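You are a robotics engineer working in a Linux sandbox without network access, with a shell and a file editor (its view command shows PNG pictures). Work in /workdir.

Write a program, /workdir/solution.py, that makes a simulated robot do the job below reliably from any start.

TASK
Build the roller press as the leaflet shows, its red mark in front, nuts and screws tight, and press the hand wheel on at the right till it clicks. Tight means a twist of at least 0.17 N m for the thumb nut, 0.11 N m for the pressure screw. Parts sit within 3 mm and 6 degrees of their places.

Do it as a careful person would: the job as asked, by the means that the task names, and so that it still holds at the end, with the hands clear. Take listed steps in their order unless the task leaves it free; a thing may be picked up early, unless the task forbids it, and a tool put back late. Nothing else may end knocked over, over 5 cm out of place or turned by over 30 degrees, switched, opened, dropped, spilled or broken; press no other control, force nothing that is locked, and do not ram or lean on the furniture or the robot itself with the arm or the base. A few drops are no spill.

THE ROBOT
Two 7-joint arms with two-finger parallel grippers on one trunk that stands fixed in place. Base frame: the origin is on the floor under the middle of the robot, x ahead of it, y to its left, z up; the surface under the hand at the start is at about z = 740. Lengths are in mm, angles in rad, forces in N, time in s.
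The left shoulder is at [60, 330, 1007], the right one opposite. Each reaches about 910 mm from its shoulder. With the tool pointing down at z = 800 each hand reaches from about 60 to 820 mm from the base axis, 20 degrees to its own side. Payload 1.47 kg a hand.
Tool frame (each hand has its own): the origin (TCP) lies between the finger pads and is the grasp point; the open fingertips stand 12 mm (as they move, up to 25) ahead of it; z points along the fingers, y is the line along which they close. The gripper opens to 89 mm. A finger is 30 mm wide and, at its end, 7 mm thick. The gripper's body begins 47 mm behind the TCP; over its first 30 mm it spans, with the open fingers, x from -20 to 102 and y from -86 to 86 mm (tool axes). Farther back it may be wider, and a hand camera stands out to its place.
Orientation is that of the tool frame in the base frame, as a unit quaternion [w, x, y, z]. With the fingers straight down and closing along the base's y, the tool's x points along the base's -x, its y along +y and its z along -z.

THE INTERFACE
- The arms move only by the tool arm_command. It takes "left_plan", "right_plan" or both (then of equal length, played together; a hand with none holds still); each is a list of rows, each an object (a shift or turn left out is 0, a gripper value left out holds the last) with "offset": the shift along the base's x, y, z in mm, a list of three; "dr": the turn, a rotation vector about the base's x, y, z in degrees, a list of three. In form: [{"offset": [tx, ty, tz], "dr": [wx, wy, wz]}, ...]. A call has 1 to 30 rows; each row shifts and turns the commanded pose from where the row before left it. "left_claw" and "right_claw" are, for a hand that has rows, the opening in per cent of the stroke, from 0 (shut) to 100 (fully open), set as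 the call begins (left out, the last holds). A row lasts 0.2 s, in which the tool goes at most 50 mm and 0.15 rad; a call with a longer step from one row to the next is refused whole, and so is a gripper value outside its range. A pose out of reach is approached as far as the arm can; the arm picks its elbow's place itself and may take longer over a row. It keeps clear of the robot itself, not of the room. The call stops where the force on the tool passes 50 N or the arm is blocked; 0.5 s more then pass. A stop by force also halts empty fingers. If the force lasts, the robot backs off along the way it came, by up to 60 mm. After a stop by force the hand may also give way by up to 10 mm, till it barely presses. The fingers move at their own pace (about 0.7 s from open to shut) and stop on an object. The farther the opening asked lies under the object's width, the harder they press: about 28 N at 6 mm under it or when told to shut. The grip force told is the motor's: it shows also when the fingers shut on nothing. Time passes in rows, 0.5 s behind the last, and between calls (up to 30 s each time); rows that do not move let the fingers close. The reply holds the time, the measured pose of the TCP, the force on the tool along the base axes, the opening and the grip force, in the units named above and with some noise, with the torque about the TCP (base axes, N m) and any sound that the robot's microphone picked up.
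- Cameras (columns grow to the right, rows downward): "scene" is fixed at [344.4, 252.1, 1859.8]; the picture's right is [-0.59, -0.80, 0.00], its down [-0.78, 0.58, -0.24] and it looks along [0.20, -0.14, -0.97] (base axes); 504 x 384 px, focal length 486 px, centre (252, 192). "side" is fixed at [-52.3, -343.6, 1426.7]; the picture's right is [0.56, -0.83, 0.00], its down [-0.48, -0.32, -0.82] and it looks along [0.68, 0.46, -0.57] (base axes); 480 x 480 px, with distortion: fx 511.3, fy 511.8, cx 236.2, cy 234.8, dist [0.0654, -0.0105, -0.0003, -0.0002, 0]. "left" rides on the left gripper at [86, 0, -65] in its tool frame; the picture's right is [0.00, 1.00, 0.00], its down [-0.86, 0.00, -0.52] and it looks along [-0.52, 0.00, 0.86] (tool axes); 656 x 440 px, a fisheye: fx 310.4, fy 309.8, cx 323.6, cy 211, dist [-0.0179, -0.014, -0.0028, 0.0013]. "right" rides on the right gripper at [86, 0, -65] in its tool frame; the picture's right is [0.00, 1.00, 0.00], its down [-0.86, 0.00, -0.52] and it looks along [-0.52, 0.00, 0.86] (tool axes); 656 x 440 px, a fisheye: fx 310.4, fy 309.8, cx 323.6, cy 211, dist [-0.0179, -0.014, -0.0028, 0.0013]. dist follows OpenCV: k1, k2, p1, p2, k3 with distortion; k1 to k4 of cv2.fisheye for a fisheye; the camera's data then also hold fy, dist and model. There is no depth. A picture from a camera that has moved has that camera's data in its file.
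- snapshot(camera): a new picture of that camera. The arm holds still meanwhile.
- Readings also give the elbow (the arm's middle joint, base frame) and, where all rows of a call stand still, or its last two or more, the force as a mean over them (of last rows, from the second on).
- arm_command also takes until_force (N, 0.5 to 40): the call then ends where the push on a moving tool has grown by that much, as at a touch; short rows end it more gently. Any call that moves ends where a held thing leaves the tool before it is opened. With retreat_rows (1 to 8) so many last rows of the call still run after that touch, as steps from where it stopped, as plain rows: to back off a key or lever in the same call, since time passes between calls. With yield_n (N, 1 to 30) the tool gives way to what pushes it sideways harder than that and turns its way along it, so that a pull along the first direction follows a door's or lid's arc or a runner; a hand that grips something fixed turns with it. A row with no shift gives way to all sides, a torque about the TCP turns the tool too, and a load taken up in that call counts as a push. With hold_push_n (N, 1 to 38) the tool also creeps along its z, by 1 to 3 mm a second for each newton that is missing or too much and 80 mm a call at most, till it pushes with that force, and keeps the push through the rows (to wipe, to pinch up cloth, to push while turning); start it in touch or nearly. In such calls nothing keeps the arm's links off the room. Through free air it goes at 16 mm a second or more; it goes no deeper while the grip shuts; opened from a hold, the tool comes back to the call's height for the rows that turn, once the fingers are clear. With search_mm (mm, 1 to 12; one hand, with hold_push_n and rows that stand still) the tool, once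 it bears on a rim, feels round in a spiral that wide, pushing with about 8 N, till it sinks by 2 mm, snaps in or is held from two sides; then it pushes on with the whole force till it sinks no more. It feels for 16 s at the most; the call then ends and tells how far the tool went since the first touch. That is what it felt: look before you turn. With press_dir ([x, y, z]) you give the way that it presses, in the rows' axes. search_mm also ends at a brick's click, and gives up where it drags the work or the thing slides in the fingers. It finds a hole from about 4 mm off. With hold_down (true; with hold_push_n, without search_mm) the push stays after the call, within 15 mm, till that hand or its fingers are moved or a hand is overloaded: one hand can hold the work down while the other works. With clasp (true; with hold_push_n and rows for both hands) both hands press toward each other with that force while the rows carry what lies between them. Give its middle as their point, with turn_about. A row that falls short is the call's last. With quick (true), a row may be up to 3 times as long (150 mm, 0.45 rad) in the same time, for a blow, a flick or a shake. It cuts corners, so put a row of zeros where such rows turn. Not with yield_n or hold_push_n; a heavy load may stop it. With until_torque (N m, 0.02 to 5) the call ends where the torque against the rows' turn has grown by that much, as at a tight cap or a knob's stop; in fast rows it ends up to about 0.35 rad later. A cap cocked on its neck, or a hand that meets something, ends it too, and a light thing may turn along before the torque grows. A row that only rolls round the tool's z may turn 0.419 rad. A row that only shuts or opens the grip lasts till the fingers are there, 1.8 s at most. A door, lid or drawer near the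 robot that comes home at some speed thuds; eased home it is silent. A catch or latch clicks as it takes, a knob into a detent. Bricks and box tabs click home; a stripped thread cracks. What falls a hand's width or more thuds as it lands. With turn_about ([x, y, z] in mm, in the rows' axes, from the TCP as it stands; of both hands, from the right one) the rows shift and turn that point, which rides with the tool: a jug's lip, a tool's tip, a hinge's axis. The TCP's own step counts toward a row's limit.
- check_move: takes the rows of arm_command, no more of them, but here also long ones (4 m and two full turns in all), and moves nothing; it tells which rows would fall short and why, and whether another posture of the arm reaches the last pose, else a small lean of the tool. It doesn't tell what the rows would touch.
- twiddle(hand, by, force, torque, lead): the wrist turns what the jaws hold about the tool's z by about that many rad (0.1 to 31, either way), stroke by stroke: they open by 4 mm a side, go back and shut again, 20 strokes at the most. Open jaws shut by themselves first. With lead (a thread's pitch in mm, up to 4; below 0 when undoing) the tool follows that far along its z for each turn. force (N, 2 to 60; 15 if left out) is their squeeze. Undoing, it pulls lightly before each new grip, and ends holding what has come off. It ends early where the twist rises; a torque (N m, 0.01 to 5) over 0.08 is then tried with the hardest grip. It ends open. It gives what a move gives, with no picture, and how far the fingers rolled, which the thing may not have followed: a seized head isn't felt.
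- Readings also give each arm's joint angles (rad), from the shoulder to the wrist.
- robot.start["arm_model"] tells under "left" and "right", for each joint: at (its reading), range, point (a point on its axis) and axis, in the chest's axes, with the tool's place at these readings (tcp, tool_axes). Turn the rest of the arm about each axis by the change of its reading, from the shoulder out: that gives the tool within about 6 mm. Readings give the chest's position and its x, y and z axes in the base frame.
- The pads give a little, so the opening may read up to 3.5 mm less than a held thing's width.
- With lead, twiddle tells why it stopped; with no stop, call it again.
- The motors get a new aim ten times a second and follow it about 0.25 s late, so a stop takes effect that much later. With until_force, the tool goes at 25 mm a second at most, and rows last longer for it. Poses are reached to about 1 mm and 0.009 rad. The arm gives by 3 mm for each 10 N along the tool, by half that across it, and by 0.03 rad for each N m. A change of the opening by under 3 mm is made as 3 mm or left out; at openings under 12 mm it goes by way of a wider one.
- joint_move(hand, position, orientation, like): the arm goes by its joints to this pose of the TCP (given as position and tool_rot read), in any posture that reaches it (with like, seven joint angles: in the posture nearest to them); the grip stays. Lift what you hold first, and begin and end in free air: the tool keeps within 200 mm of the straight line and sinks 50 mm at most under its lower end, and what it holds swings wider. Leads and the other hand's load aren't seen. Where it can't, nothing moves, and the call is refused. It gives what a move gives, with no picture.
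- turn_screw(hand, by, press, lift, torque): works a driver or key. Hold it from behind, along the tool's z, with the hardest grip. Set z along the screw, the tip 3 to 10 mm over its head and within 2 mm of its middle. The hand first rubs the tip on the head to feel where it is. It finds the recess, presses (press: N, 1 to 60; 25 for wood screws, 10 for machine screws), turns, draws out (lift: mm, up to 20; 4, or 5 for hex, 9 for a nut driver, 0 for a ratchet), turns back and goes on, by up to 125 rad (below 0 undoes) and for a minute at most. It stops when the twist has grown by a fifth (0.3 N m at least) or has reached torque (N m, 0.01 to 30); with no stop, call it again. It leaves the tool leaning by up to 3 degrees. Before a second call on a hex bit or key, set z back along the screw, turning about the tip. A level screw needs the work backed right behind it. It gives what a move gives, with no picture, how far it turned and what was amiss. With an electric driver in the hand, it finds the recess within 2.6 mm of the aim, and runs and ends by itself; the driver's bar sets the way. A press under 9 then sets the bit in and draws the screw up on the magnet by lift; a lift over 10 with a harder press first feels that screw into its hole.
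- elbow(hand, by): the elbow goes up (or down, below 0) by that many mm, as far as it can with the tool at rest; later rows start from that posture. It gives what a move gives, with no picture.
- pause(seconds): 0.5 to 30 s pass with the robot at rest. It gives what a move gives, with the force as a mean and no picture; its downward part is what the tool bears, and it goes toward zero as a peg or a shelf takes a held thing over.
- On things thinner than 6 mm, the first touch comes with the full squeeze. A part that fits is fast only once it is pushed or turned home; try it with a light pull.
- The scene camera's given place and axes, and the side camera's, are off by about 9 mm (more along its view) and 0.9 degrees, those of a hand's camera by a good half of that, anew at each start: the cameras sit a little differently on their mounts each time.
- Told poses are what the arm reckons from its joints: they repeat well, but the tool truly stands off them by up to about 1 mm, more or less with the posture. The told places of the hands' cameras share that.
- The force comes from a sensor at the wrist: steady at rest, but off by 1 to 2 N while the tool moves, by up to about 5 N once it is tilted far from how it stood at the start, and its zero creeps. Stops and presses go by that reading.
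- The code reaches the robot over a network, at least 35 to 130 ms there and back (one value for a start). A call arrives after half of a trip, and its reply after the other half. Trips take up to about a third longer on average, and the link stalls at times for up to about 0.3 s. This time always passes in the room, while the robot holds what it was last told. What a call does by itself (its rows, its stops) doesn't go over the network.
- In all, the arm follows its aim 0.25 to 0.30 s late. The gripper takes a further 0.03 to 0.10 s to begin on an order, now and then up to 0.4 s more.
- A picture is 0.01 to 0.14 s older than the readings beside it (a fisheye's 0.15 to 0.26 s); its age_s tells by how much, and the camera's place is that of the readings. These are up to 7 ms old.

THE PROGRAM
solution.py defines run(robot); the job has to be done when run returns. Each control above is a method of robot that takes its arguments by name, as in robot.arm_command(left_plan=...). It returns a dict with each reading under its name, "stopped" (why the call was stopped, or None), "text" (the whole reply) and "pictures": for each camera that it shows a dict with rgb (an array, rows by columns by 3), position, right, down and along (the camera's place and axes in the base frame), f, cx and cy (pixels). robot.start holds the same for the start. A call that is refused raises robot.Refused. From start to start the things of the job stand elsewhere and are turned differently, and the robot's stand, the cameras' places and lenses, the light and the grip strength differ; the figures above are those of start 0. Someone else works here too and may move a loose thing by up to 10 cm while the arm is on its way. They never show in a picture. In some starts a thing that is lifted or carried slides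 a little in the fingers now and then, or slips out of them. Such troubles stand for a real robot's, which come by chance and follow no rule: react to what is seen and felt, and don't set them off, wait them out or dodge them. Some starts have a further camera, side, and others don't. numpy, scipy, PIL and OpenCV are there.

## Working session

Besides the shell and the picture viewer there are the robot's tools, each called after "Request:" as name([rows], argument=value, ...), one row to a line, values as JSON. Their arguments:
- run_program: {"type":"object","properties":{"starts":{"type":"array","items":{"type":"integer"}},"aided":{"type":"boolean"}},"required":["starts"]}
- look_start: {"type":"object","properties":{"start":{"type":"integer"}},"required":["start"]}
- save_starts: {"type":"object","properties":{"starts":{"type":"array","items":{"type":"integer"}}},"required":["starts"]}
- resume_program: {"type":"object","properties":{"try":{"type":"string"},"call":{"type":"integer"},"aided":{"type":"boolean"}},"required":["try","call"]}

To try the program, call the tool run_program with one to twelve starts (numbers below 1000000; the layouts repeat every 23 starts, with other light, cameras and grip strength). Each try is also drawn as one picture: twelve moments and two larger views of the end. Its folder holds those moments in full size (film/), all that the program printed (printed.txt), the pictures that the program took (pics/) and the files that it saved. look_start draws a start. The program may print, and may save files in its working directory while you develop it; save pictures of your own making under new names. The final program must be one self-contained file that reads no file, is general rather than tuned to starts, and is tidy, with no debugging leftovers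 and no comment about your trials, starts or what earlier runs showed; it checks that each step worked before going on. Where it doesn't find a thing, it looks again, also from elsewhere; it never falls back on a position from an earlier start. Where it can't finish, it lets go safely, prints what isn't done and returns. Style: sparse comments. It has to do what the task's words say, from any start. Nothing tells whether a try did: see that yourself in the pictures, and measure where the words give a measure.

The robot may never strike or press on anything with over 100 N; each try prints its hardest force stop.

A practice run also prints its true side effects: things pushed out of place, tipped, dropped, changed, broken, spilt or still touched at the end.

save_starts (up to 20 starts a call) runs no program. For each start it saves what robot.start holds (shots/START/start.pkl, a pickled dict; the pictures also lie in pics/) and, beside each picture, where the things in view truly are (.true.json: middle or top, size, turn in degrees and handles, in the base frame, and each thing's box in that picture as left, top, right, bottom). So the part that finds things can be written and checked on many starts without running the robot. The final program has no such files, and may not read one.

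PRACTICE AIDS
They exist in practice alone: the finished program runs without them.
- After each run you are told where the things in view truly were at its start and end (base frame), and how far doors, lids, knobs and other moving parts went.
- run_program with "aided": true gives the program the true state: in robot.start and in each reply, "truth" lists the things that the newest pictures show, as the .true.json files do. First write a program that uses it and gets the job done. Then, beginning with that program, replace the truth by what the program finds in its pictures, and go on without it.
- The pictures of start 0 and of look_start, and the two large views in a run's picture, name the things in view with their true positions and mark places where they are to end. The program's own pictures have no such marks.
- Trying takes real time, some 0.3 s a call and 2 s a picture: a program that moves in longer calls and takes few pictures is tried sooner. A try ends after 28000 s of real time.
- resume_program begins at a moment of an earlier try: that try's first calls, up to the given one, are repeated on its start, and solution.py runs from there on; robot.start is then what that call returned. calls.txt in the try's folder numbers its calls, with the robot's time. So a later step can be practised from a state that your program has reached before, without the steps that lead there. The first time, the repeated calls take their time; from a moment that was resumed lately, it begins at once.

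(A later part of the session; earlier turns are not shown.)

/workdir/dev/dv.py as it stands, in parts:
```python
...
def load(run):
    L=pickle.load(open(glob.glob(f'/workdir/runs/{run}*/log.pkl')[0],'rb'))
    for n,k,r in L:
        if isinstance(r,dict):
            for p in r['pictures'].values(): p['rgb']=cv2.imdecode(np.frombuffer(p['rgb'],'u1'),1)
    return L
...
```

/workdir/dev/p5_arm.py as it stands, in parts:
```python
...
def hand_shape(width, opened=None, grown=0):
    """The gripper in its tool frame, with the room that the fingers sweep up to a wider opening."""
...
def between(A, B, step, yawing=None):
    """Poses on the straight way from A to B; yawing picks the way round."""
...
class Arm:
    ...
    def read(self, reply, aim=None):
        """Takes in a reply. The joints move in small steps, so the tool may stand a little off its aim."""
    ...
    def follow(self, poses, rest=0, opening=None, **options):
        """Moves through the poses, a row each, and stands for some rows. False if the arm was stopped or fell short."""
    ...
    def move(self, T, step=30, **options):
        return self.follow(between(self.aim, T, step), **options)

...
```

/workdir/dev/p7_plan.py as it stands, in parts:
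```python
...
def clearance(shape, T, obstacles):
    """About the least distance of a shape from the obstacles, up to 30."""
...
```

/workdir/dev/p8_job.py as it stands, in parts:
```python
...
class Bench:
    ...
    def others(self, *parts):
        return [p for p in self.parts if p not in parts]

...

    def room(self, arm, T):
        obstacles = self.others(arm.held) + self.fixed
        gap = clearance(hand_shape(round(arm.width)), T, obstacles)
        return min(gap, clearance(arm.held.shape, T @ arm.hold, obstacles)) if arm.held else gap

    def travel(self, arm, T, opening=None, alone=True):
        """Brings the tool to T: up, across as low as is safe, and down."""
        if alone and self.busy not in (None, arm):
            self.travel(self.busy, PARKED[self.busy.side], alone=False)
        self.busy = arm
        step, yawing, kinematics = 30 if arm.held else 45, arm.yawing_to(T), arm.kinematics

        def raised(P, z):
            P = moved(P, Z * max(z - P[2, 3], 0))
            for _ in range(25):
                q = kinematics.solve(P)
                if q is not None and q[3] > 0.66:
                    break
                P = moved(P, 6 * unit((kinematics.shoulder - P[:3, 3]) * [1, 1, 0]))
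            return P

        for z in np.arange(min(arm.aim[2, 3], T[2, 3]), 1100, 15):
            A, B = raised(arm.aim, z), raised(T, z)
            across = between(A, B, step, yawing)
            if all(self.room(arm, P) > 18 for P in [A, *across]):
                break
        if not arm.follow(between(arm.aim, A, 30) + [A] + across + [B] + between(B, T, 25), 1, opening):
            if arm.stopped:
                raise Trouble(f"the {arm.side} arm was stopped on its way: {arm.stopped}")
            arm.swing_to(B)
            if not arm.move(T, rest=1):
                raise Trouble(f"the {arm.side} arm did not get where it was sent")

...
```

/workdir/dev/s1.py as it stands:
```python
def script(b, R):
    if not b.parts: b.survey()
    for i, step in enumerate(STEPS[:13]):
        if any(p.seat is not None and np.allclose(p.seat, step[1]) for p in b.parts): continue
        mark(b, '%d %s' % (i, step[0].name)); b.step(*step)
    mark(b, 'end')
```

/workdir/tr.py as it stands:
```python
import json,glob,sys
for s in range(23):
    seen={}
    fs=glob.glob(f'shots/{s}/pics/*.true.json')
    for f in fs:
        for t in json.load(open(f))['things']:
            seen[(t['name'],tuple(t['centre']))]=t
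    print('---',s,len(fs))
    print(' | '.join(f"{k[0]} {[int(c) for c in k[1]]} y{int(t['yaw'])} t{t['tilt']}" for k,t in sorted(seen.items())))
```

```bash
cd /workdir/dev; cat p3_vision.py
```

```text
# ---------------------------------------------------------------- pictures and model fitting

MOUNT = pose([86.4, 0, -64.9], np.array([[0, 1, 0], unit([-0.856, 0, -0.517]), unit([-0.517, 0, 0.856])]).T)
LEVEL, LOOSE = (6, 6, 0.1, 0.05, 0.05, 8), (6, 6, 4, 6, 6, 8)


class View:
    """One picture of a hand's camera."""

    def __init__(self, picture, arm, gripper):
        self.data, self.rgb, self.arm, self.gripper = picture, picture["rgb"], arm, gripper
        u, _, vt = np.linalg.svd(np.array([picture["right"], picture["down"], picture["along"]]).T)
        self.tool = self.told = pose(picture["position"], u @ vt) @ inv(MOUNT)
        self.smooth = cv2.GaussianBlur(self.rgb.astype(np.float32), (0, 0), 0.7)
        self.cache = {}

    @property
    def camera(self):
        return self.tool @ self.arm.mount

    @property
    def eye(self):
        return self.camera[:3, 3]

    def pixels(self, Q):
        p, r = self.data, np.hypot(Q[..., 0], Q[..., 1]) + 1e-9
        t = np.minimum(np.arctan2(r, Q[..., 2]), 1.4)
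        return Q[..., :2] * (t * self.stretch(t) / r)[..., None] * [p["f"], p["fy"]] + [p["cx"], p["cy"]]

    def stretch(self, t):
        k, t2 = self.data["dist"], t * t
        return 1 + t2 * (k[0] + t2 * (k[1] + t2 * (k[2] + t2 * k[3])))

    def project(self, P):
        return self.pixels(apply(inv(self.camera), P))

    def rays(self, uv):
        p = self.data
        q = (uv - [p["cx"], p["cy"]]) / [p["f"], p["fy"]]
        t = r = np.linalg.norm(q, axis=-1, keepdims=True) + 1e-9
        for _ in range(8):
            t = r / self.stretch(t)
        return np.concatenate([q / r * np.sin(t), np.cos(t)], -1) @ self.camera[:3, :3].T

    def inside(self, uv, margin=4):
        h, w = self.rgb.shape[:2]
        u, v = uv[..., 0], uv[..., 1]
        return (np.minimum(np.minimum(u, w - 1 - u), np.minimum(v, h - 1 - v)) > margin) & (
            np.hypot(u - self.data["cx"], v - self.data["cy"]) < 318 - margin)

    def faces(self, part):
        return dist(self.eye, part.centre) < 470 and self.inside(self.project(part.centre), -part.shape.radius)

    def sample(self, uv, image=None):
        image = self.smooth if image is None else image
        grid = np.asarray(uv, np.float32).reshape(-1, 2)
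        n = len(grid)
        grid = np.vstack([grid, np.zeros((-n % 1024 + 1024, 2), np.float32)]).reshape(-1, 1024, 2)
        values = cv2.remap(image, grid, None, cv2.INTER_LINEAR, borderMode=cv2.BORDER_REPLICATE)
        return values.reshape(-1, *image.shape[2:])[:n].reshape(*uv.shape[:-1], *image.shape[2:])

    def clear(self, P, others=()):
        """Which points lie in the picture with neither the fingers nor other parts before them."""
        seen = self.inside(self.project(P))
        for shape, T in [(p.shape, p.pose) for p in others] + [(self.gripper, self.tool)]:
            if seen.any():
                back = inv(T)
                seen[seen] = ~shape.hides(apply(back, self.eye), apply(back, P[seen]))
        return seen

    def outline(self, shape, T, others=()):
        """The visible edge points of a shape: in its own frame, in pixels, and their normals in the picture."""
        local, tangent = shape.outline(apply(inv(T), self.eye))
        seen = self.clear(apply(T, local), others)
        local, tangent = local[seen], tangent[seen]
        uv = self.project(apply(T, local))
        d = self.project(apply(T, local + 0.1 * tangent)) - uv
        length = np.linalg.norm(d, axis=1)
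        keep = length > 0.3 * np.median(length) if len(d) else np.zeros(0, bool)
        return local[keep], uv[keep], unit(d[keep])[:, ::-1] * [1, -1]

    def edges_near(self, uv, normal, reach):
        """For each point, how far along its normal the most telling edge lies, and that edge's weight."""
        s = np.arange(-reach - 1.5, reach + 1.6, 0.5)
        along = normal[:, ::-1] * [1, -1]
        line = uv[:, None] + s[:, None] * normal[:, None]
        left, middle, right = (self.sample(line + k * along[:, None]) for k in (-1, 0, 1))
        profile = (left + middle + right) / 3
        across = np.linalg.norm(profile[:, 2:] - profile[:, :-2], axis=2)
        lengthwise = np.linalg.norm(right - left, axis=2)[:, 1:-1] / 2
        strength = across / (np.linalg.norm(profile[:, 1:-1], axis=2) * 0.02 + 1.6)
        a, b, c = across[:, :-2], across[:, 1:-1], across[:, 2:]
        weight = np.clip(strength[:, 1:-1] - 0.7, 0, None)
        weight = weight / (weight + 1.5) * ((b >= a) & (b > c) & (b > 1.6 * lengthwise[:, 1:-1]))
        offset = s[2:-2] + 0.25 * np.clip((a - c) / np.minimum(a - 2 * b + c, -1e-6), -1, 1)
        best = np.argmax(weight * np.exp(-0.5 * (offset / (0.6 * reach)) ** 2), 1)
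        rows = np.arange(len(uv))
        return offset[rows, best], weight[rows, best]

    def tint(self):
        """Logarithms of red and of blue over green, and of green."""
        r, g, b = np.log(self.smooth + 4).transpose(2, 0, 1)
        return np.dstack([r - g, b - g, g])

    def silhouette(self, shape, T):
        mask = np.zeros(self.rgb.shape[:2], np.uint8)
        for hull in np.split((16 * self.project(apply(T, shape.skin))).astype(np.int32), shape.cuts):
            cv2.fillConvexPoly(mask, cv2.convexHull(hull), 1, shift=4)
        return mask

    def fingers(self):
        return self.silhouette(self.gripper, self.tool)

    def covered(self, parts):
        mask = np.zeros_like(self.fingers)
        for part in parts:
            if self.inside(self.project(part.centre), -part.shape.radius):
                mask |= self.silhouette(part.shape, part.pose)
        return cv2.dilate(mask, np.ones((5, 5))) > 0

    def coloured(self, kind):
        """How well each pixel has one of the kind's colours, told against that of the board, and not the table's."""
        if kind not in self.cache:
            def near(middle, spread):
                return np.exp(-np.sum(((self.tint - middle) / spread) ** 2, 2) ** 2 / 16)
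            best = np.max([near(self.arm.wood + c[:3], c[3:]) for c in kind.colours], 0)
            self.cache[kind] = np.float32(best * (1 - near(self.arm.table, [0.03, 0.05, 0.35])))
        return self.cache[kind]

    def ridges(self, blur):
        """Edges as vectors at twice their direction's angle."""
        if blur not in self.cache:
            gx, gy = (cv2.Sobel(self.smooth, cv2.CV_32F, *order) / 8 for order in ((1, 0), (0, 1)))
            field = np.dstack([np.sum(gx * gx - gy * gy, 2), np.sum(2 * gx * gy, 2)])
            floor = (np.linalg.norm(self.smooth, axis=2) * 0.02 + 1.6) ** 2
            field /= (np.linalg.norm(field, axis=2) + 4 * floor)[..., None]
            self.cache[blur] = cv2.GaussianBlur(field, (0, 0), blur) * min(1 + 0.5 * blur, 2.5)
        return self.cache[blur]

    def best_shift(self, part, reach):
        """How well, by colour and edges, the part's image fits when shifted by up to reach pixels, and that shift."""
        _, uv, normal = self.outline(part.shape, part.pose)
        body = self.silhouette(part.shape, part.pose)
        if len(uv) < 10 or not body.any():
            return 0.0, np.zeros(2)
        x, y, w, h = cv2.boundingRect(body)
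        blur = int(np.clip(max(w, h) / 35, 1, 4))
        pad = 3 + blur
        body = np.pad(body[y:y + h, x:x + w], pad)
        band = cv2.dilate(body, np.ones((2 * pad + 1,) * 2, np.uint8)) - body
        kernel = np.zeros((*body.shape, 3), np.float32)
        kernel[..., 0] = 0.6 * body / body.sum() - 0.3 * band / band.sum()
        u, v = np.clip(np.round(uv).astype(int) - [x - pad, y - pad], 0, np.array(body.shape[::-1]) - 1).T
        np.add.at(kernel[..., 1:], (v, u), np.c_[normal[:, 0] ** 2 - normal[:, 1] ** 2, 2 * normal.prod(1)] / len(uv))
        move = np.float32([[1, 0, pad + reach - x], [0, 1, pad + reach - y]])
        size = (body.shape[1] + 2 * reach, body.shape[0] + 2 * reach)
        window = np.dstack([cv2.warpAffine(a, move, size, flags=cv2.INTER_NEAREST) for a in (self.coloured(part.kind), self.ridges(blur))])
        window, kernel = (cv2.resize(a, None, fx=1 / blur, fy=1 / blur, interpolation=cv2.INTER_AREA) for a in (window, kernel))
        _, score, _, at = cv2.minMaxLoc(cv2.matchTemplate(window, kernel, cv2.TM_CCORR))
        return score * blur ** 2, np.array(at, float) * blur - reach


class Match:
    """The edge points of a part paired with the edges found near them in one view, in the frame T that it moves with."""

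    def __init__(self, view, part, others, T):
        self.view, self.part = view, part
        local, _, self.normal = view.outline(part.shape, part.pose, [o for o in others if o is not part])
        self.local = apply(inv(T) @ part.pose, local)

    def seek(self, T, reach):
        uv = self.view.project(apply(T, self.local))
        self.offset, self.weight = self.view.edges_near(uv, self.normal, reach)
        self.target = uv + self.offset[:, None] * self.normal
        return self

    def rows(self, T, scale):
        """Weighted misses in pixels, and their rates for a step of the frame and for one of the camera."""
        camera = self.view.camera
        P = apply(T, self.local)
        Q = apply(inv(camera), P)
        uv = self.view.pixels(Q)
        miss = np.sum((self.target - uv) * self.normal, 1)
        g = np.stack([np.sum((self.view.pixels(Q + 0.01 * e) - uv) * self.normal, 1) for e in np.eye(3)], 1) * 100
        w = 0.5 * np.sqrt(self.weight) * np.clip(1 - (miss / scale) ** 2, 0, None)
        g = g @ camera[:3, :3].T * w[:, None]
        return miss * w, np.c_[g, np.cross(P - T[:3, 3], g)], -np.c_[g, np.cross(P - camera[:3, 3], g)]

    def agreeing(self):
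        return float(np.sum(np.minimum(1, 2.5 * self.weight) * np.exp(-0.5 * (self.offset / 0.9) ** 2)))


def matches_of(views, parts, others, T=None):
    found = [Match(v, p, others, p.pose if T is None else T) for v in views for p in parts if v.faces(p)]
    return [m for m in found if len(m.local) > 5]


def both(R):
    return np.kron(np.eye(2), R[:3, :3])


def prior_rows(T, expected, spread, axes=SAME):
    W = np.diag(1 / np.r_[spread[:3], np.radians(spread[3:])]) @ both(axes).T
    return W @ np.r_[expected[:3, 3] - T[:3, 3], rotvec(expected, T)], W


def agreement(views, parts, others=()):
    """The share of the parts' visible edges that the pictures show, and how many edge points are visible."""
    found = [m.seek(m.part.pose, 2) for m in matches_of(views, parts, [*parts, *others])]
    count = sum(len(m.local) for m in found)
    return sum(m.agreeing() for m in found) / max(count, 1), count


def fit(views, parts, spread, others=(), reaches=(6, 4, 3, 2, 2), axes=SAME, expected=None):
    """Moves parts as one until their edges lie on those of the pictures, and gives their agreement.
    spread: how far (mm, degrees; about axes) the first part's middle may lie from where it is expected."""
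    middle = shift(*parts[0].shape.centre)
    T = parts[0].pose @ middle
    expected, links = T if expected is None else expected @ middle, [inv(T) @ p.pose for p in parts]
    for i, reach in enumerate(reaches):
        if i % 2 == 0:
            found = matches_of(views, parts, [*parts, *others], T)
        for m in found:
            m.seek(T, reach)
        for scale in (2.0, 1.2, 0.9):
            rows = [m.rows(T, scale * reach) for m in found] + [prior_rows(T, expected, spread, axes)]
            r, J = np.concatenate([r[0] for r in rows]), np.vstack([r[1] for r in rows])
            T = stepped(T, np.linalg.solve(J.T @ J, J.T @ r))
        for p, link in zip(parts, links):
            p.pose = T @ link
    return agreement(views, parts, others)


def adjust(views, parts, reaches):
    """Fits the cameras' mounts and the places of resting parts to all views together. A reach of None pairs whole outlines."""
    arms = list({v.arm: None for v in views})
    blocks = {thing: np.arange(6 * i, 6 * i + 6) for i, thing in enumerate([*parts, *views, *arms])}
    first = {p: p.pose for p in parts}
    for reach in reaches:
        found = [m.seek(m.part.pose, reach or 2) for m in matches_of(views, parts, parts)]
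        if not reach:
            for m in found:
                score, by = m.view.best_shift(m.part, 32)
                m.target = m.view.project(apply(m.part.pose, m.local)) + by
                m.weight = np.full(len(m.local), max(score - 0.4, 0))
        for scale in (2.0, 1.2, 0.9) if reach else (60, 40, 20, 12, 8):
            H, g = np.zeros((6 * len(blocks),) * 2), np.zeros(6 * len(blocks))
            terms = [([p], *prior_rows(p.pose, first[p], (20, 20, 0.2, 0.2, 0.2, 10) if p.level else LOOSE)) for p in parts]
            terms += [([v], *prior_rows(v.tool, v.told, (0.4, 0.4, 0.4, 0.06, 0.06, 0.06))) for v in views]
            terms += [([a], *prior_rows(a.mount, MOUNT, (4, 4, 9, 0.5, 0.5, 0.5), MOUNT)) for a in arms]
            for m in found:
                v = m.view
                r, of_part, of_camera = m.rows(m.part.pose, scale * (reach or 1))
                of_tool = of_camera + np.c_[np.zeros((len(r), 3)), np.cross(v.eye - v.tool[:3, 3], of_camera[:, :3])]
                terms.append(([m.part, v, v.arm], r, np.c_[of_part, of_tool, of_camera @ both(v.tool)]))
            for things, r, J in terms:
                at = np.concatenate([blocks[t] for t in things])
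                H[np.ix_(at, at)] += J.T @ J
                g[at] += J.T @ r
            step = np.linalg.solve(H, g)
            for things, name in ((parts, "pose"), (views, "tool"), (arms, "mount")):
                for t in things:
                    setattr(t, name, stepped(getattr(t, name), step[blocks[t]]))
```

```bash
cd /workdir/dev; cat p6_find.py d_run.py d_proxy.py build.py tr.py dv.py
```

```text
# ---------------------------------------------------------------- finding things

GRID = np.stack(np.meshgrid(np.arange(250, 1100, 4.0), np.arange(-700, 900, 4.0), indexing="ij"), -1)


def on_level(view, uv, z):
    rays = view.rays(uv)
    return view.eye + rays * ((z - view.eye[2]) / np.minimum(rays[..., 2:], -0.05))


def from_above(view, image, z):
    """An image laid out on the level z over GRID; nan where the view does not show it well."""
    P = np.dstack([GRID, np.full(GRID.shape[:2], z)])
    uv = view.project(P)
    free = view.sample(uv, view.fingers) == 0
    good = view.inside(uv) & free & (np.linalg.norm(P - view.eye, axis=2) < 1.5 * (view.eye[2] - z) + 30)
    values = view.sample(uv, image)
    values[~good] = np.nan
    return values


def find_board(views):
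    """Learns the colours of board and table in each camera. Gives the board's frame and its half sides."""
    votes, seen = np.zeros(GRID.shape[:2]), np.zeros(GRID.shape[:2])
    for arm in {v.arm for v in views}:
        maps = np.array([from_above(v, v.tint, BOARD) for v in views if v.arm is arm])
        tints = maps[np.isfinite(maps[..., 0])]
        warm = tints[(abs(tints[:, 0] - 0.18) < 0.18) & (abs(tints[:, 1] + 0.42) < 0.25)]
        arm.wood = np.median(warm[warm[:, 2] > np.percentile(warm[:, 2], 30)], 0)
        off = tints - arm.wood
        arm.table = np.median(tints[np.all(abs(off - [-0.23, 0.25, -0.4]) < [0.07, 0.12, 0.4], 1)], 0)
        votes += np.all(abs(maps - arm.wood) < [0.08, 0.16, 0.7], -1).sum(0)
        seen += np.isfinite(maps[..., 0]).sum(0)
    wood = ndimage.binary_opening(votes > 0.4 * seen + 0.01, iterations=2)
    labels, _ = ndimage.label(ndimage.binary_dilation(wood, iterations=5))
    cells = GRID[wood & (labels == np.bincount(labels[wood]).argmax())]
    (x, y), sides, degrees = cv2.minAreaRect(cells.astype(np.float32))
    yaw = wrap(degrees, 90)
    return flat(x, y, BOARD, yaw), np.array(sides)[::1 if abs(wrap(degrees - yaw, 180)) < 45 else -1] / 2


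def colour_share(views, part, others):
    hits = total = 0
    for view in views:
        if view.faces(part):
            v, u = np.nonzero(view.silhouette(part.shape, part.pose))
            uv = np.c_[u, v][::max(1, len(u) // 150)]
            points = view.eye + view.rays(uv) * (dist(view.eye, part.centre) - 0.3 * part.shape.radius)
            u, v = uv[view.clear(points, [o for o in others if o is not part])].T
            hits, total = hits + view.coloured(part.kind)[v, u].sum(), total + len(u)
    return hits / max(total, 1)


def settle(part, views, others, reaches=(4, 3, 2, 2)):
    """Refines a resting part's pose, as lying flat unless the pictures tell otherwise, and rates it."""
    share, _ = fit(views, [part], LEVEL, others, reaches)
    if len([v for v in views if v.faces(part)]) > 1 and share > 0.2:
        free = Part(part.kind, part.pose)
        free_share, _ = fit(views, [free], LOOSE, [o for o in others if o is not part], (8, 6, 4, 3, 2, 2))
        if free_share > share + 0.08:
            share, part.pose, part.level = free_share, free.pose, False
    part.quality = share * min(1, 0.2 + 1.3 * colour_share(views, part, others))
    return part


def guesses(kind, view, spot, reach, keep):
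    """The best fitting ways for a part to lie near a spot."""
    found = []
    for rest in kind.rests:
        period, middle = kind.period(rest), apply(rest, kind.shape.centre)
        tried = []
        for yaw in np.arange(0, period, 7.5 if kind.shape.radius > 40 else 15):
            part = Part(kind, flat(*spot, BOARD, yaw) @ shift(-middle[0], -middle[1]) @ rest)
            if not view.inside(view.project(part.centre), -30):
                continue
            score, by = view.best_shift(part, int(reach * view.data["f"] / dist(view.eye, part.centre)) + 2)
            part.pose = moved(part.pose, on_level(view, view.project(part.centre) + by, part.centre[2]) - part.centre)
            tried.append((score, part))
        scores = np.array([t[0] for t in tried])
        found += [t for t, s, a, b in zip(tried, scores, np.roll(scores, 1), np.roll(scores, -1)) if s >= max(a, b)]
    found.sort(key=lambda t: -t[0])
    return [part for score, part in found[:keep] if score > max(0.25, 0.65 * found[0][0])]


def overlap(a, b):
    return dist(a.centre, b.centre) < a.shape.radius + b.shape.radius and min(
        p.shape.depth(apply(inv(p.pose) @ q.pose, np.vstack([q.shape.skin, q.shape.core]))).min()
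        for p, q in ((a, b), (b, a))) < -2


def clearest(views, point, radius, others):
    ring = ring_points(point, 2, radius, radius / 2)[0]
    return max(views, key=lambda v: v.clear(ring, others).mean() * (v.eye[2] - point[2]) / dist(v.eye, point) ** 1.5)


def levelled(part):
    """The part laid flat on the board, or on rails, in the way that is nearest to how it lies."""
    rest = min(part.kind.rests, key=lambda R: angle(nearest_up(part, R), Z) + abs(BOARD + apply(R, part.shape.centre)[2] - part.centre[2]))
    up = nearest_up(part, rest)
    R = turn(np.cross(up, Z), angle(up, Z)) @ part.pose
    return pose([*part.centre[:2], BOARD + apply(rest, part.shape.centre)[2]], R) @ shift(*-part.shape.centre)


def nearest_up(part, rest):
    """Where the direction points now that is up when the part lies in that way."""
    kind = part.kind
    if kind.round_axis is None:
        return max(((part.pose @ twin)[:3, :3] @ rest[2, :3] for twin in kind.twins), key=lambda up: up[2])
    axis, rise = part.pose[:3, kind.round_axis], rest[2, kind.round_axis]
    across = unit(Z - axis * axis[2]) * np.sqrt(max(1 - rise ** 2, 0))
    return max((across + rise * (part.pose @ twin)[:3, kind.round_axis] for twin in kind.twins), key=lambda up: up[2])


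def hunt(kind, count, views, known, area, alone=False):
    """Finds up to count further parts of a kind in an area of GRID. alone: each is fitted in its clearest view only."""
    if count < 1:
        return []
    z = BOARD + apply(kind.rests[0], kind.shape.centre)[2] * (0.2 if kind is BASE else 1)
    maps = [from_above(v, np.where(v.covered(known), np.nan, v.coloured(kind)), z) for v in views]
    evidence = np.nansum(maps, 0) / (np.isfinite(maps).sum(0) + 0.7)
    evidence = ndimage.gaussian_filter(evidence * area, kind.shape.radius / 12)
    reach, found, pool = 10 + 0.35 * kind.shape.radius, [], []
    for _ in range(count + 5):
        if evidence.max() < 0.03:
            break
        spot = GRID.reshape(-1, 2)[evidence.argmax()]
        evidence[np.linalg.norm(GRID - spot, axis=2) < reach] = 0
        view = clearest(views, np.r_[spot, z], kind.shape.radius, known)
        for part in guesses(kind, view, spot, reach, 8 if kind is BEARING else 4):
            fit([view], [part], LEVEL, known, (7, 5, 3))
            pool.append(settle(part, [view] if alone else views, known + found))
        best = max(pool, key=lambda p: p.quality, default=None)
        if best and best.quality > kind.sure and not any(overlap(best, p) for p in known + found):
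            found.append(best)
            evidence[best.shape.depth(apply(inv(best.pose), np.c_[GRID.reshape(-1, 2), np.full(evidence.size, z)])).reshape(evidence.shape) < 12] = 0
        pool = [p for p in pool if not any(overlap(p, o) for o in known + found)]
        if len(found) == count:
            return found
    for part in sorted(pool, key=lambda p: -p.quality):
        if len(found) < count and part.quality > 0.6 * kind.sure and not any(overlap(part, p) for p in found):
            found.append(part)
    return found


def within(frame, half, margin=0):
    """The cells of GRID in a rectangle."""
    return np.all(abs((GRID - frame[:2, 3]) @ frame[:2, :2]) < np.add(half, margin), -1)


def face_mark(base, views):
    """Turns the base's frame so that its mark lies on the red."""
    mark = np.array([(-85, y, 14) for y in range(-18, 19, 6)])

    def redness(T):
        P = apply(T, mark)
        return sum((v.sample(v.project(P), v.coloured(BRIDGE)) * v.clear(P)).sum() for v in views)

    base.pose = max(base.pose, base.pose @ HALF_TURN, key=redness)


import io, sys
_KINDS = {k.name: k for k in KINDS + [SOCKET]}
class _P(pickle.Pickler):
    def persistent_id(s, o):
        if isinstance(o, Kind): return ('k', o.name)
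        if isinstance(o, Proxy): return ('r', '')
        if isinstance(o, Shape):
            for k in _KINDS.values():
                if k.shape is o: return ('s', k.name)
        if isinstance(o, type) and globals().get(o.__name__) is o and o.__module__ == Bench.__module__: return ('c', o.__name__)
def dump_state(b):
    for a in b.arms: a.kinematics_ = None
    f = io.BytesIO(); _P(f).dump(b); return f.getvalue()
def load_state(data, R):
    class U(pickle.Unpickler):
        def persistent_load(s, p): return _KINDS[p[1]] if p[0] == 'k' else R if p[0] == 'r' else _KINDS[p[1]].shape if p[0] == 's' else globals()[p[1]]
    return U(io.BytesIO(data)).load()
_fit = fit
FITS = []
def fit(views, parts, spread, others=(), *a, **k):
    before = parts[0].pose; r = _fit(views, parts, spread, others, *a, **k)
    who = sys._getframe(1).f_code.co_name
    if who not in ('hunt', 'settle') and PROXY:
        p = parts[0]; axes = k.get('axes', SAME)[:3, :3]
        PROXY[0].log.append(('fit', dict(who=who, kind=p.kind.name, share=r[0], count=r[1], d=np.r_[(p.centre - apply(before, p.shape.centre)) @ axes, np.degrees(rotvec(p.pose, before)) @ axes],
            mount=views[0].arm.mount, tool=views[0].tool, parts=[(q.kind.name, q.pose) for q in {*parts, *others}], at=p.centre), None))
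    return r
PROXY = []
def mark(b, name):
    R = PROXY[0]; open('state_%d.pkl' % R.n, 'wb').write(dump_state(b)); R.log.append(('mark', dict(name=name, n=R.n), None))
def run(robot):
    R = Proxy(robot, CALL); PROXY[:] = [R]; t = time.time()
    try:
        b = load_state(zlib.decompress(base64.b64decode(STATE)), R) if STATE else Bench(R)
        script(b, R)
    except Exception:
        print(traceback.format_exc()[-900:])
        try: mark(b, 'error')
        except Exception: pass
    finally:
        R.save(); print('real', round(time.time() - t), 'calls', R.n)


import pickle, time, traceback, base64, zlib
np.set_printoptions(precision=2, suppress=True, linewidth=170)
class Proxy:
    def __init__(s, robot, n=0):
        s.r = robot; s.start = robot.start; s.Refused = robot.Refused; s.log = [('start', {}, robot.start)]; s.n = n
    def __getattr__(s, name):
        f = getattr(s.r, name)
        def g(**k):
            k = {a: b for a, b in k.items() if b is not None}
            try: r = f(**k)
            except s.Refused as e:
                s.n += 1; s.log.append((name, k, repr(e))); raise
            s.n += 1; s.log.append((name, k, r)); return r
        return g
    def save(s):
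        L = []
        for n, k, r in s.log:
            if isinstance(r, dict):
                r = dict(r); r['pictures'] = {c: dict(p, rgb=cv2.imencode('.png', p['rgb'])[1].tobytes()) for c, p in r.get('pictures', {}).items()}
            L.append((n, k, r))
        pickle.dump(L, open('log.pkl', 'wb'))
import sys,glob,zlib,base64
# build.py script.py [run call]
s=''.join(open(f).read() for f in sorted(glob.glob('/workdir/dev/p[1-8]_*.py')))+open('/workdir/dev/d_proxy.py').read()+open('/workdir/dev/d_run.py').read()+open(sys.argv[1]).read()
st,call='',0
if len(sys.argv)>2:
    call=int(sys.argv[3]);f=glob.glob(f'/workdir/runs/{sys.argv[2]}*/state_{call}.pkl')[0];st=base64.b64encode(zlib.compress(open(f,'rb').read())).decode()
open('/workdir/solution.py','w').write(s+f'\nSTATE={st!r}\nCALL={call}\n');compile(s,'s','exec')
from dv import *
import re
L=load(sys.argv[1]);lo=int(sys.argv[2]) if len(sys.argv)>2 else 0;hi=int(sys.argv[3]) if len(sys.argv)>3 else 9999
pics=len(sys.argv)>4;n=None;ims=[];KN={k.name:k for k in KINDS+[SOCKET]}
marks=[(i,k['n']) for i,(nm,k,r) in enumerate(L) if nm=='mark']
n=marks[0][1]-sum(nm not in('mark','fit','start') for nm,k,r in L[:marks[0][0]]) if marks else 0
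f=lambda a,d=1:' '.join('%.*f'%(d,x) for x in a);last={}
for nm,k,r in L[1:]:
    if nm not in('mark','fit'): n+=1
    if nm=='snapshot': pic=r['pictures'][k['camera']];side=k['camera'];pn=n
    elif isinstance(r,dict): last=r
    if not lo<=n<=hi: continue
    if nm=='mark': print('==',k['name'],'@',k['n'])
    elif nm=='fit':
        print('     %s %s %.2f/%d'%(k['who'],k['kind'],k['share'],k['count']),f(k['d'],2))
        if pics:
            class a: mount=k['mount']
            v=View(pic,a,hand_shape(round(last.get(side+'_width',89)),grown=1.5));v.tool=k['tool']
            im=overlay(v,[Part(KN[a],T) for a,T in k['parts']],float(sys.argv[4]))
            z=float(sys.argv[4]);im=np.ascontiguousarray(im[int(60*z):int(420*z),int(124*z):int(524*z)]);cv2.putText(im,str(pn),(4,22),0,.8,(0,255,255),2)
            ims=[x for x in ims if x[0]!=pn]+[(pn,im)]
    elif nm!='snapshot' and not pics:
        h=k.get('hand') or ('left' if 'left_plan' in k else 'right')
        o={a.replace(h+'_',''):(round(b,1) if isinstance(b,float) else b) for a,b in k.items() if a not in('left_plan','right_plan','hand','position','orientation','like','press_dir')}
        if isinstance(r,str): print(n,nm,o,r);continue
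        if nm=='check_move': continue
        extra=[l for l in r['text'].split('\n') if l and not re.match(r'(time_s|left_|right_|chest|left joints|right joints)',l)]
        print(n,h[0],nm[:5] if nm!='arm_command' else len(k.get(h+'_plan')),' '.join('%s=%s'%(a[:7],b) for a,b in o.items()),'|',f(r[h+'_position']),'w%.1f'%r[h+'_width'],'F',f(r[h+'_contact_force'],0),*[e[:170] for e in extra])
if pics: sheet([x[1] for x in ims],4 if float(sys.argv[4])<1.3 else 3)
import pickle,json,os,sys,time,glob
from PIL import Image
def src(*names):
    for f in names: exec(compile(open('/workdir/dev/'+f+'.py').read(),f+'.py','exec'),globals())
src(*sorted(os.path.basename(f)[:-3] for f in glob.glob('/workdir/dev/p[0-9]_*.py')))
np.set_printoptions(precision=2,suppress=True,linewidth=170)
def load(run):
    L=pickle.load(open(glob.glob(f'/workdir/runs/{run}*/log.pkl')[0],'rb'))
    for n,k,r in L:
        if isinstance(r,dict):
            for p in r['pictures'].values(): p['rgb']=cv2.imdecode(np.frombuffer(p['rgb'],'u1'),1)
    return L
def sheet(ims,cols,name='a'):
    h=max(i.shape[0] for i in ims);w=max(i.shape[1] for i in ims)
    ims=[np.pad(i,((0,h-i.shape[0]),(0,w-i.shape[1]),(0,0))) for i in ims];ims+=[ims[0]*0]*(-len(ims)%cols)
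    Image.fromarray(np.vstack([np.hstack(ims[i:i+cols]) for i in range(0,len(ims),cols)])).save(f'/workdir/{name}.png')
def overlay(v,parts,z=1,crop=None,gamma=.75):
    im=cv2.resize(v.rgb,None,fx=z,fy=z,interpolation=cv2.INTER_CUBIC)
    im=(255*(im/255)**gamma).astype('u1')
    for p in parts:
        _,uv,_=v.outline(p.shape,p.pose,[o for o in parts if o is not p])
        for u in uv: cv2.circle(im,tuple(int(16*((c+.5)*z-.5)) for c in u),6 if z<2 else 11,(255,0,255),-1,cv2.LINE_AA,4)
    if crop is not None:
        c=(v.project(np.array(crop[0],float))*z).astype(int);w,h=crop[1:]
        im=cv2.getRectSubPix(im,(w,h),(float(c[0]),float(c[1])))
    return im
class FakeRobot:
    def __init__(s,L): s.start=L[0][2]
def survey(run):
    L=load(run);R=FakeRobot(L);A={h:Arm(R,h) for h in('left','right')}
    V=[View(r['pictures'][k['camera']],A[k['camera']],hand_shape(89,grown=1.5)) for n,k,r in L if n=='snapshot'][:8]
    return A,V
NAMES={'press base':BASE,'side cheek':CHEEK,'brass bearing':BEARING,'thin runner':RUNNER,'bed roller':ROLLER,'drive roller':DRIVE,'sliding bed':BED,'red bridge':BRIDGE,'thumb nut':NUT}
def truth(s):
    seen={}
    for f in glob.glob(f'/workdir/shots/{s%23}/pics/*.true.json'):
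        for t in json.load(open(f))['things']: seen[(t['name'],tuple(t['centre']))]=t
    out=[]
    for t in seen.values():
        k=NAMES[t['name']];T=flat(*t['centre'],t['yaw']+(180 if k.round_axis==1 else 90))
        if k is BEARING and t['tilt']>90: T=T@turn(X,180)
        out.append(Part(k,T@shift(*-k.shape.centre)))
    return out
RUNS=['009_start9','009_start12','009_start13','010_start5','010_start6','010_start19','010_start0','010_start8']
```

```bash
cd /workdir/dev; OMP_NUM_THREADS=1 python tr.py 012_start18 20; ls ../runs/012_start18; tail -40 ../runs/012_start18/calls.txt
```

```text
20 r 24 claw=100.0 | 597.8 -126.2 942.2 w88.9 F 0 0 -0
22 r 30 claw=100.0 | 600.8 -193.8 942.0 w88.9 F 0 0 0
23 r 8 claw=100.0 | 601.4 -205.4 941.8 w88.9 F 0 0 0
== 0 cheek @ 24
25 r 17  | 400.9 -481.4 1021.2 w88.9 F -0 0 -0
26 l 15 claw=100.0 | 659.6 327.5 866.5 w88.9 F 0 0 0
     take cheek 0.77/1012 0.72 -0.58 1.00 0.05 -0.06 -0.11
28 l 1  | 660.3 326.6 851.7 w88.9 F 0 -0 -1
29 l 5 until_f=8 | 660.3 327.4 826.6 w88.9 F 0 -0 -0
30 l 1 claw=85.7 | 660.1 327.4 826.6 w84.0 F 1 -0 0
31 l 4  | 660.2 326.8 851.5 w84.0 F 0 -0 -4
32 l 18  | 603.9 68.1 963.0 w84.0 F 0 -0 -4
     find_held cheek 0.82/921 0.03 0.19 -0.44 0.10 -0.08 -0.13
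     find_press base 0.88/390 -0.20 0.17 -0.05 0.03 0.03 0.10
34 l 1  | 604.6 68.0 955.6 w84.0 F 0 0 -4
35 l 6 until_f=4 | 604.4 68.1 944.6 w84.0 F 0 0 -4
36 l 22 until_f=8 yield_n=3 | 605.4 67.8 840.4 w84.0 F 0 0 2
37 l 1 claw=100.0 | 604.3 67.8 837.2 w88.9 F 1 -0 -0
38 l 4  | 604.9 68.8 865.3 w88.9 F 0 -0 -0
     find_press base 0.76/1178 0.80 -0.25 0.63 0.00 0.04 -0.01
== 1 cheek @ 39
40 l 12 claw=100.0 | 659.8 266.8 865.2 w88.9 F 0 0 -0
     take cheek 0.82/1012 -0.10 -0.52 0.30 -0.02 0.03 0.04
42 l 1  | 660.0 265.1 851.4 w88.9 F 0 0 0
43 l 6 until_f=8 | 659.7 265.3 825.5 w88.9 F 0 -0 0
44 l 1 claw=85.7 | 659.5 265.4 825.8 w84.0 F 0 0 2
45 l 4  | 659.4 265.3 850.9 w84.0 F 0 0 -4
46 l 12  | 604.9 194.0 963.7 w84.0 F 0 -0 -4
     find_held cheek 0.80/921 0.19 0.12 -0.06 0.17 0.30 -0.12
     find_press base 0.76/869 0.11 -1.29 -1.13 0.01 -0.03 0.06
48 l 1  | 604.8 192.6 954.5 w84.0 F 0 0 -4
49 l 6 until_f=4 | 604.8 192.8 943.4 w84.0 F 1 -0 -4
50 l 22 until_f=8 yield_n=3 | 605.2 192.8 840.0 w84.0 F 1 -0 -2 stopped in row 22 (left hand): the force on the tool changed by as much as was asked; the commanded pose now lies on the row's line, as far along as the tool got
51 l 1 claw=100.0 | 605.3 192.8 840.2 w88.9 F 1 -0 0
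52 l 4  | 605.4 193.2 868.1 w88.9 F 1 -0 -0
     find_press base 0.65/2110 -0.02 0.36 1.01 0.06 0.05 -0.31
== 2 bearing @ 53
54 l 18 claw=46.2 | 581.2 261.5 911.4 w41.3 F 0 -0 0 stopped in row 5 (left hand): the held thing left the tool; the commanded pose is now the measured one
== error @ 54
calls.txt
film
film.png
log.pkl
pics
printed.txt
solution.py
state_24.pkl
state_39.pkl
state_53.pkl
state_54.pkl
15 38.9 s arm_command
16 42.0 s arm_command
17 42.0 s snapshot
18 44.9 s arm_command
19 44.9 s snapshot
20 50.4 s arm_command
21 50.4 s snapshot
22 57.1 s arm_command
23 59.3 s arm_command
24 59.4 s snapshot
25 93.4 s arm_command
26 97.0 s arm_command
27 97.1 s snapshot
28 98.2 s arm_command
29 99.8 s arm_command
30 101.4 s arm_command
31 102.8 s arm_command
32 107.2 s arm_command
33 107.3 s snapshot
34 108.3 s arm_command
35 110.1 s arm_command
36 115.1 s arm_command
37 116.1 s arm_command
38 117.5 s arm_command
39 117.6 s snapshot
40 120.8 s arm_command
41 120.9 s snapshot
42 121.8 s arm_command
43 123.7 s arm_command
44 125.2 s arm_command
45 126.6 s arm_command
46 129.8 s arm_command
47 129.8 s snapshot
48 130.9 s arm_command
49 132.7 s arm_command
50 138.0 s arm_command
51 139.0 s arm_command
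52 140.4 s arm_command
53 140.5 s snapshot
54 143.6 s arm_command
```

View /workdir/runs/012_start18/film.png

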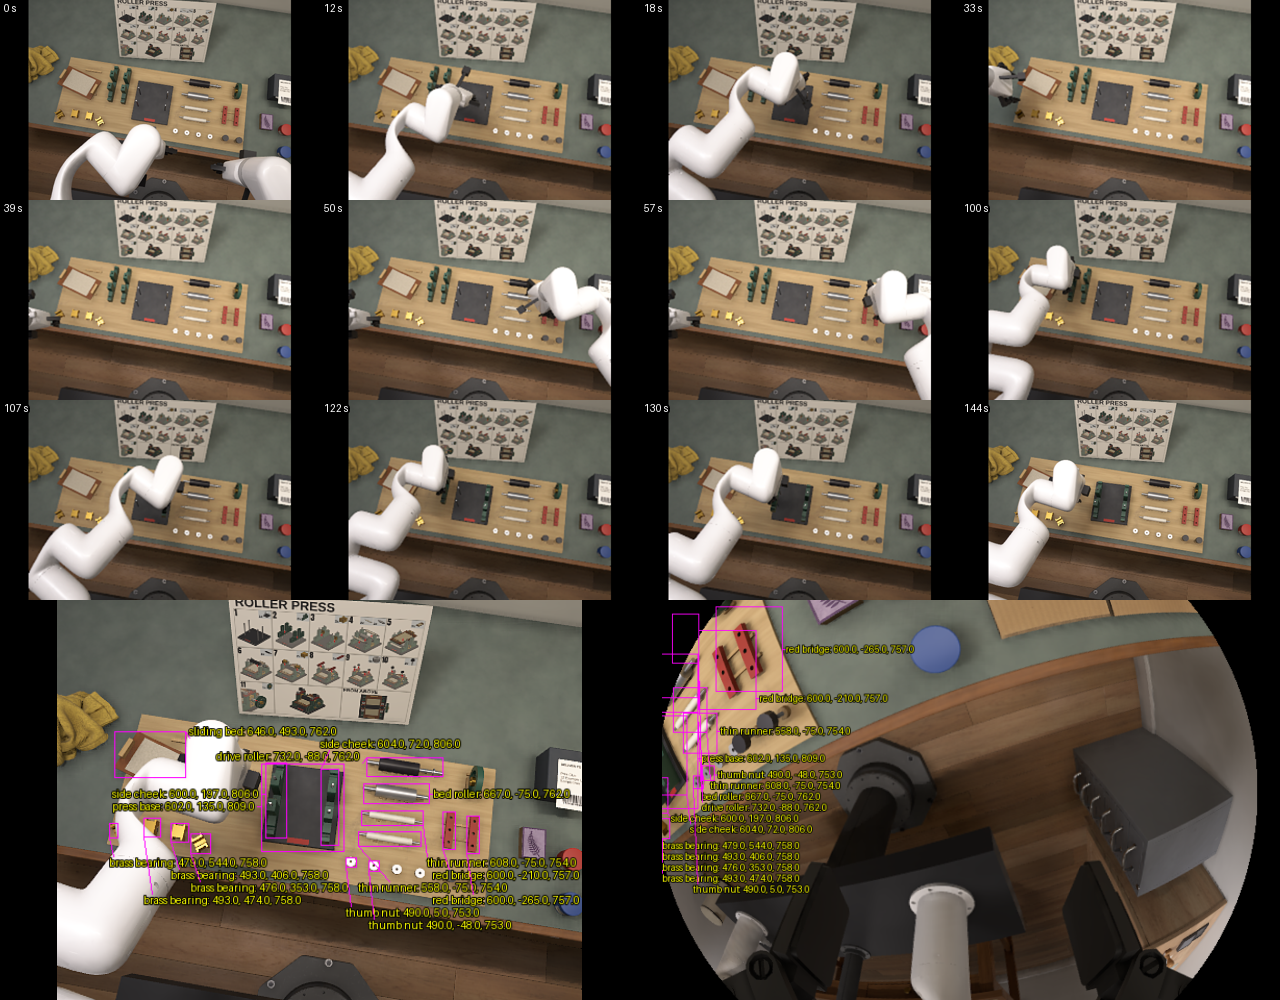

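```bash
cd /workdir/dev; python - <<'E'
s=open('p8_job.py').read()
s=s.replace('''    def room(self, arm, T):
        obstacles = self.others(arm.held) + self.fixed
        gap = clearance(hand_shape(round(arm.width)), T, obstacles)
''','''    def room(self, arm, T, opening=None):
        obstacles = self.others(arm.held) + self.fixed
        gap = clearance(hand_shape(round(arm.width), opening and round(opening)), T, obstacles)
''')
s=s.replace('''            if all(self.room(arm, P) > 18 for P in [A, *across]):
                break
        if not arm.follow(between(arm.aim, A, 30) + [A] + across''','''            if all(self.room(arm, P, opening) > 18 for P in [A, *across]):
                break
        if opening and abs(opening - arm.width) > 2 and self.room(arm, arm.aim, opening) < 18:
            arm.move(A)
        if not arm.follow(between(arm.aim, A, 30) + [A] + across''')
open('p8_job.py','w').write(s)
E
python build.py s1.py 012 53
```

```text
(no output)
```

Request:
resume_program(try="012_start18", call=53)

```text
start 18: the program ran to its end; ended at 166 s after 12 calls; force stops 0; side effects: mini base is still touched; mini seat0 is still touched; picture: runs/013_start18/film.png
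truly, at the start (base frame, mm): press base middle [605.0, 130.0, 809.0], turned -90.0 degrees; bed roller middle [667.0, -75.0, 762.0], turned -180.0 degrees; drive roller middle [732.0, -88.0, 762.0], turned -180.0 degrees; side cheek middle [660.0, 265.0, 792.0], turned -90.0 degrees; thin runner middle [608.0, -75.0, 754.0], turned -180.0 degrees; brass bearing middle [479.0, 544.0, 758.0], turned -47.0 degrees; brass bearing middle [493.0, 406.0, 758.0], turned -90.0 degrees; red bridge middle [600.0, -210.0, 757.0], turned -90.0 degrees; side cheek middle [660.0, 327.0, 792.0], turned -90.0 degrees; thin runner middle [558.0, -75.0, 754.0], turned -180.0 degrees; brass bearing middle [476.0, 353.0, 758.0], turned -50.0 degrees; brass bearing middle [493.0, 474.0, 758.0], turned -90.0 degrees; red bridge middle [600.0, -265.0, 757.0], turned -90.0 degrees; sliding bed middle [646.0, 493.0, 762.0], turned 163.0 degrees; thumb nut middle [490.0, 5.0, 753.0], turned -90.0 degrees; thumb nut middle [490.0, -48.0, 753.0], turned -90.0 degrees
truly, at the end (base frame, mm): press base middle [605.0, 130.0, 809.0], turned -90.0 degrees; bed roller middle [667.0, -75.0, 762.0], turned -180.0 degrees; drive roller middle [732.0, -88.0, 762.0], turned -180.0 degrees; side cheek middle [606.0, 193.0, 806.0], turned -90.0 degrees; thin runner middle [608.0, -75.0, 754.0], turned -180.0 degrees; brass bearing middle [606.0, 193.0, 802.0], turned -90.0 degrees; brass bearing middle [493.0, 406.0, 758.0], turned -90.0 degrees; red bridge middle [600.0, -210.0, 757.0], turned -90.0 degrees; side cheek middle [605.0, 67.0, 806.0], turned -90.0 degrees; thin runner middle [558.0, -75.0, 754.0], turned -180.0 degrees; brass bearing middle [476.0, 353.0, 758.0], turned -50.0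 degrees; brass bearing middle [493.0, 474.0, 758.0], turned -90.0 degrees; red bridge middle [600.0, -265.0, 757.0], turned -90.0 degrees; sliding bed middle [646.0, 493.0, 762.0], turned 163.0 degrees; thumb nut middle [490.0, 5.0, 753.0], turned -90.0 degrees; thumb nut middle [490.0, -48.0, 753.0], turned -90.0 degrees
Traceback (most recent call last):
  File "solution.py", line 1298, in run
    script(b, R)
    ~~~~~~^^^^^^
  File "solution.py", line 1309, in script
    mark(b, '%d %s' % (i, step[0].name)); b.step(*step)
                                          ~~~~~~^^^^^^^
  File "solution.py", line 1238, in step
    self.insert(plan, seat, goal)
    ~~~~~~~~~~~^^^^^^^^^^^^^^^^^^
  File "solution.py", line 1216, in insert
    raise Trouble(f"the {part.kind.name} did not go home")
<run_path>.Trouble: the bearing did not go home

real 37 calls 65
```

```bash
cd /workdir/dev; OMP_NUM_THREADS=1 python tr.py 013 53; OMP_NUM_THREADS=1 python tr.py 013 53 70 1.5; python - <<'E'
exec(open('/workdir/dev/dv.py').read())
L=load('013')
for n,k,r in L[-6:]:
    if n=='arm_command': print(r['text'])
E
```

```text
== 2 bearing @ 53
54 l 2  | 605.5 193.0 926.0 w88.9 F 0 -0 0
55 l 18 claw=46.2 | 479.3 545.9 820.4 w41.3 F 0 -0 -0
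     take bearing 0.69/352 -1.09 -1.77 0.11 0.00 -0.01 -0.57
57 l 1  | 478.7 544.2 805.8 w41.3 F 0 -0 -0
58 l 6 until_f=8 | 478.9 544.6 780.5 w41.3 F 0 -0 0
59 l 1 claw=21.4 | 479.1 543.7 780.9 w27.3 F 0 -1 0
60 l 4  | 478.7 543.7 805.1 w26.9 F 0 0 -1
61 l 23  | 605.9 192.6 898.9 w26.9 F 0 0 -1
     find_held bearing 0.79/263 -0.58 0.13 -0.29 0.15 0.48 0.15
     find_press base 0.81/1480 -0.62 0.47 -0.71 -0.03 -0.02 0.02
63 l 1  | 607.0 193.6 889.9 w26.9 F 1 0 -1
64 l 6 until_f=4 | 606.8 193.4 879.3 w26.9 F 0 0 -1
65 l 15 until_f=8 yield_n=3 | 606.8 193.8 825.1 w26.9 F -0 -1 -1 stopped in row 14 (left hand): the force on the tool changed by as much as was asked; the commanded pose now lies on the row's line, as far along as the tool got
== error @ 65
== 2 bearing @ 53
     take bearing 0.69/352 -1.09 -1.77 0.11 0.00 -0.01 -0.57
     find_held bearing 0.79/263 -0.58 0.13 -0.29 0.15 0.48 0.15
     find_press base 0.81/1480 -0.62 0.47 -0.71 -0.03 -0.02 0.02
== error @ 65
time_s: 160.4
left_position: [607.0, 193.6, 889.9]
left_tool_rot: [-0.002, 1.0, -0.002, -0.004]
left_contact_force: [0.8, 0.0, -1.4]
left_moment: [0.0, 0.11, 0.0]
left_width: 26.9
left_finger_force: 27.1
left_joint angles: [0.106, 0.394, 0.159, 1.754, -0.073, 1.007, 0.29]
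left_elbow: [219.0, 305.1, 1258.1]
right_position: [400.8, -481.5, 1020.9]
right_tool_rot: [0.003, 0.985, -0.175, 0.0]
right_contact_force: [0.1, 0.0, 0.0]
right_moment: [0.01, -0.01, -0.02]
right_width: 88.9
right_finger_force: 0.0
right_joint angles: [-0.129, -0.368, -0.246, 2.241, -0.098, 1.26, 0.021]
right_elbow: [1.0, -335.1, 1299.2]
left joints allow a turn about the tool's z of: [3.84, -2.967]
chest position: [0.0, 0.1, 1007.0]
chest axes: [[1.0, 0.0, 0.0], [0.0, 1.0, 0.0], [0.0, 0.0, 1.0]]
time_s: 162.2
left_position: [606.8, 193.4, 879.3]
left_tool_rot: [-0.002, 1.0, -0.002, -0.004]
left_contact_force: [0.5, 0.0, -1.1]
left_moment: [-0.01, 0.08, -0.01]
left_width: 26.9
left_finger_force: 28.2
left_joint angles: [0.108, 0.407, 0.157, 1.766, -0.077, 0.983, 0.291]
left_elbow: [222.3, 304.2, 1256.0]
right_position: [400.8, -481.5, 1020.9]
right_tool_rot: [0.003, 0.985, -0.175, 0.0]
right_contact_force: [0.0, -0.1, -0.1]
right_moment: [0.02, -0.01, -0.02]
right_width: 88.9
right_finger_force: 0.0
right_joint angles: [-0.129, -0.368, -0.246, 2.241, -0.098, 1.26, 0.021]
right_elbow: [1.0, -335.1, 1299.2]
left joints allow a turn about the tool's z of: [3.84, -2.967]
chest position: [0.0, 0.1, 1007.0]
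chest axes: [[1.0, 0.0, 0.0], [0.0, 1.0, 0.0], [0.0, 0.0, 1.0]]
time_s: 165.5
left_position: [606.8, 193.8, 825.1]
left_tool_rot: [-0.002, 1.0, -0.002, -0.002]
left_contact_force: [-0.2, -0.6, -1.0]
left_moment: [0.08, -0.01, -0.02]
left_width: 26.9
left_finger_force: 27.6
left_joint angles: [0.115, 0.485, 0.147, 1.819, -0.093, 0.852, 0.302]
left_elbow: [239.9, 300.9, 1241.9]
right_position: [400.8, -481.5, 1020.9]
right_tool_rot: [0.003, 0.985, -0.175, 0.0]
right_contact_force: [0.0, -0.1, 0.0]
right_moment: [0.02, -0.01, -0.01]
right_width: 88.9
right_finger_force: 0.1
right_joint angles: [-0.129, -0.368, -0.246, 2.241, -0.098, 1.26, 0.021]
right_elbow: [1.0, -335.1, 1299.2]
left joints allow a turn about the tool's z of: [3.84, -3.316]
chest position: [0.0, 0.1, 1007.0]
chest axes: [[1.0, 0.0, 0.0], [0.0, 1.0, 0.0], [0.0, 0.0, 1.0]]
stopped in row 14 (left hand): the force on the tool changed by as much as was asked; the commanded pose now lies on the row's line, as far along as the tool got
```

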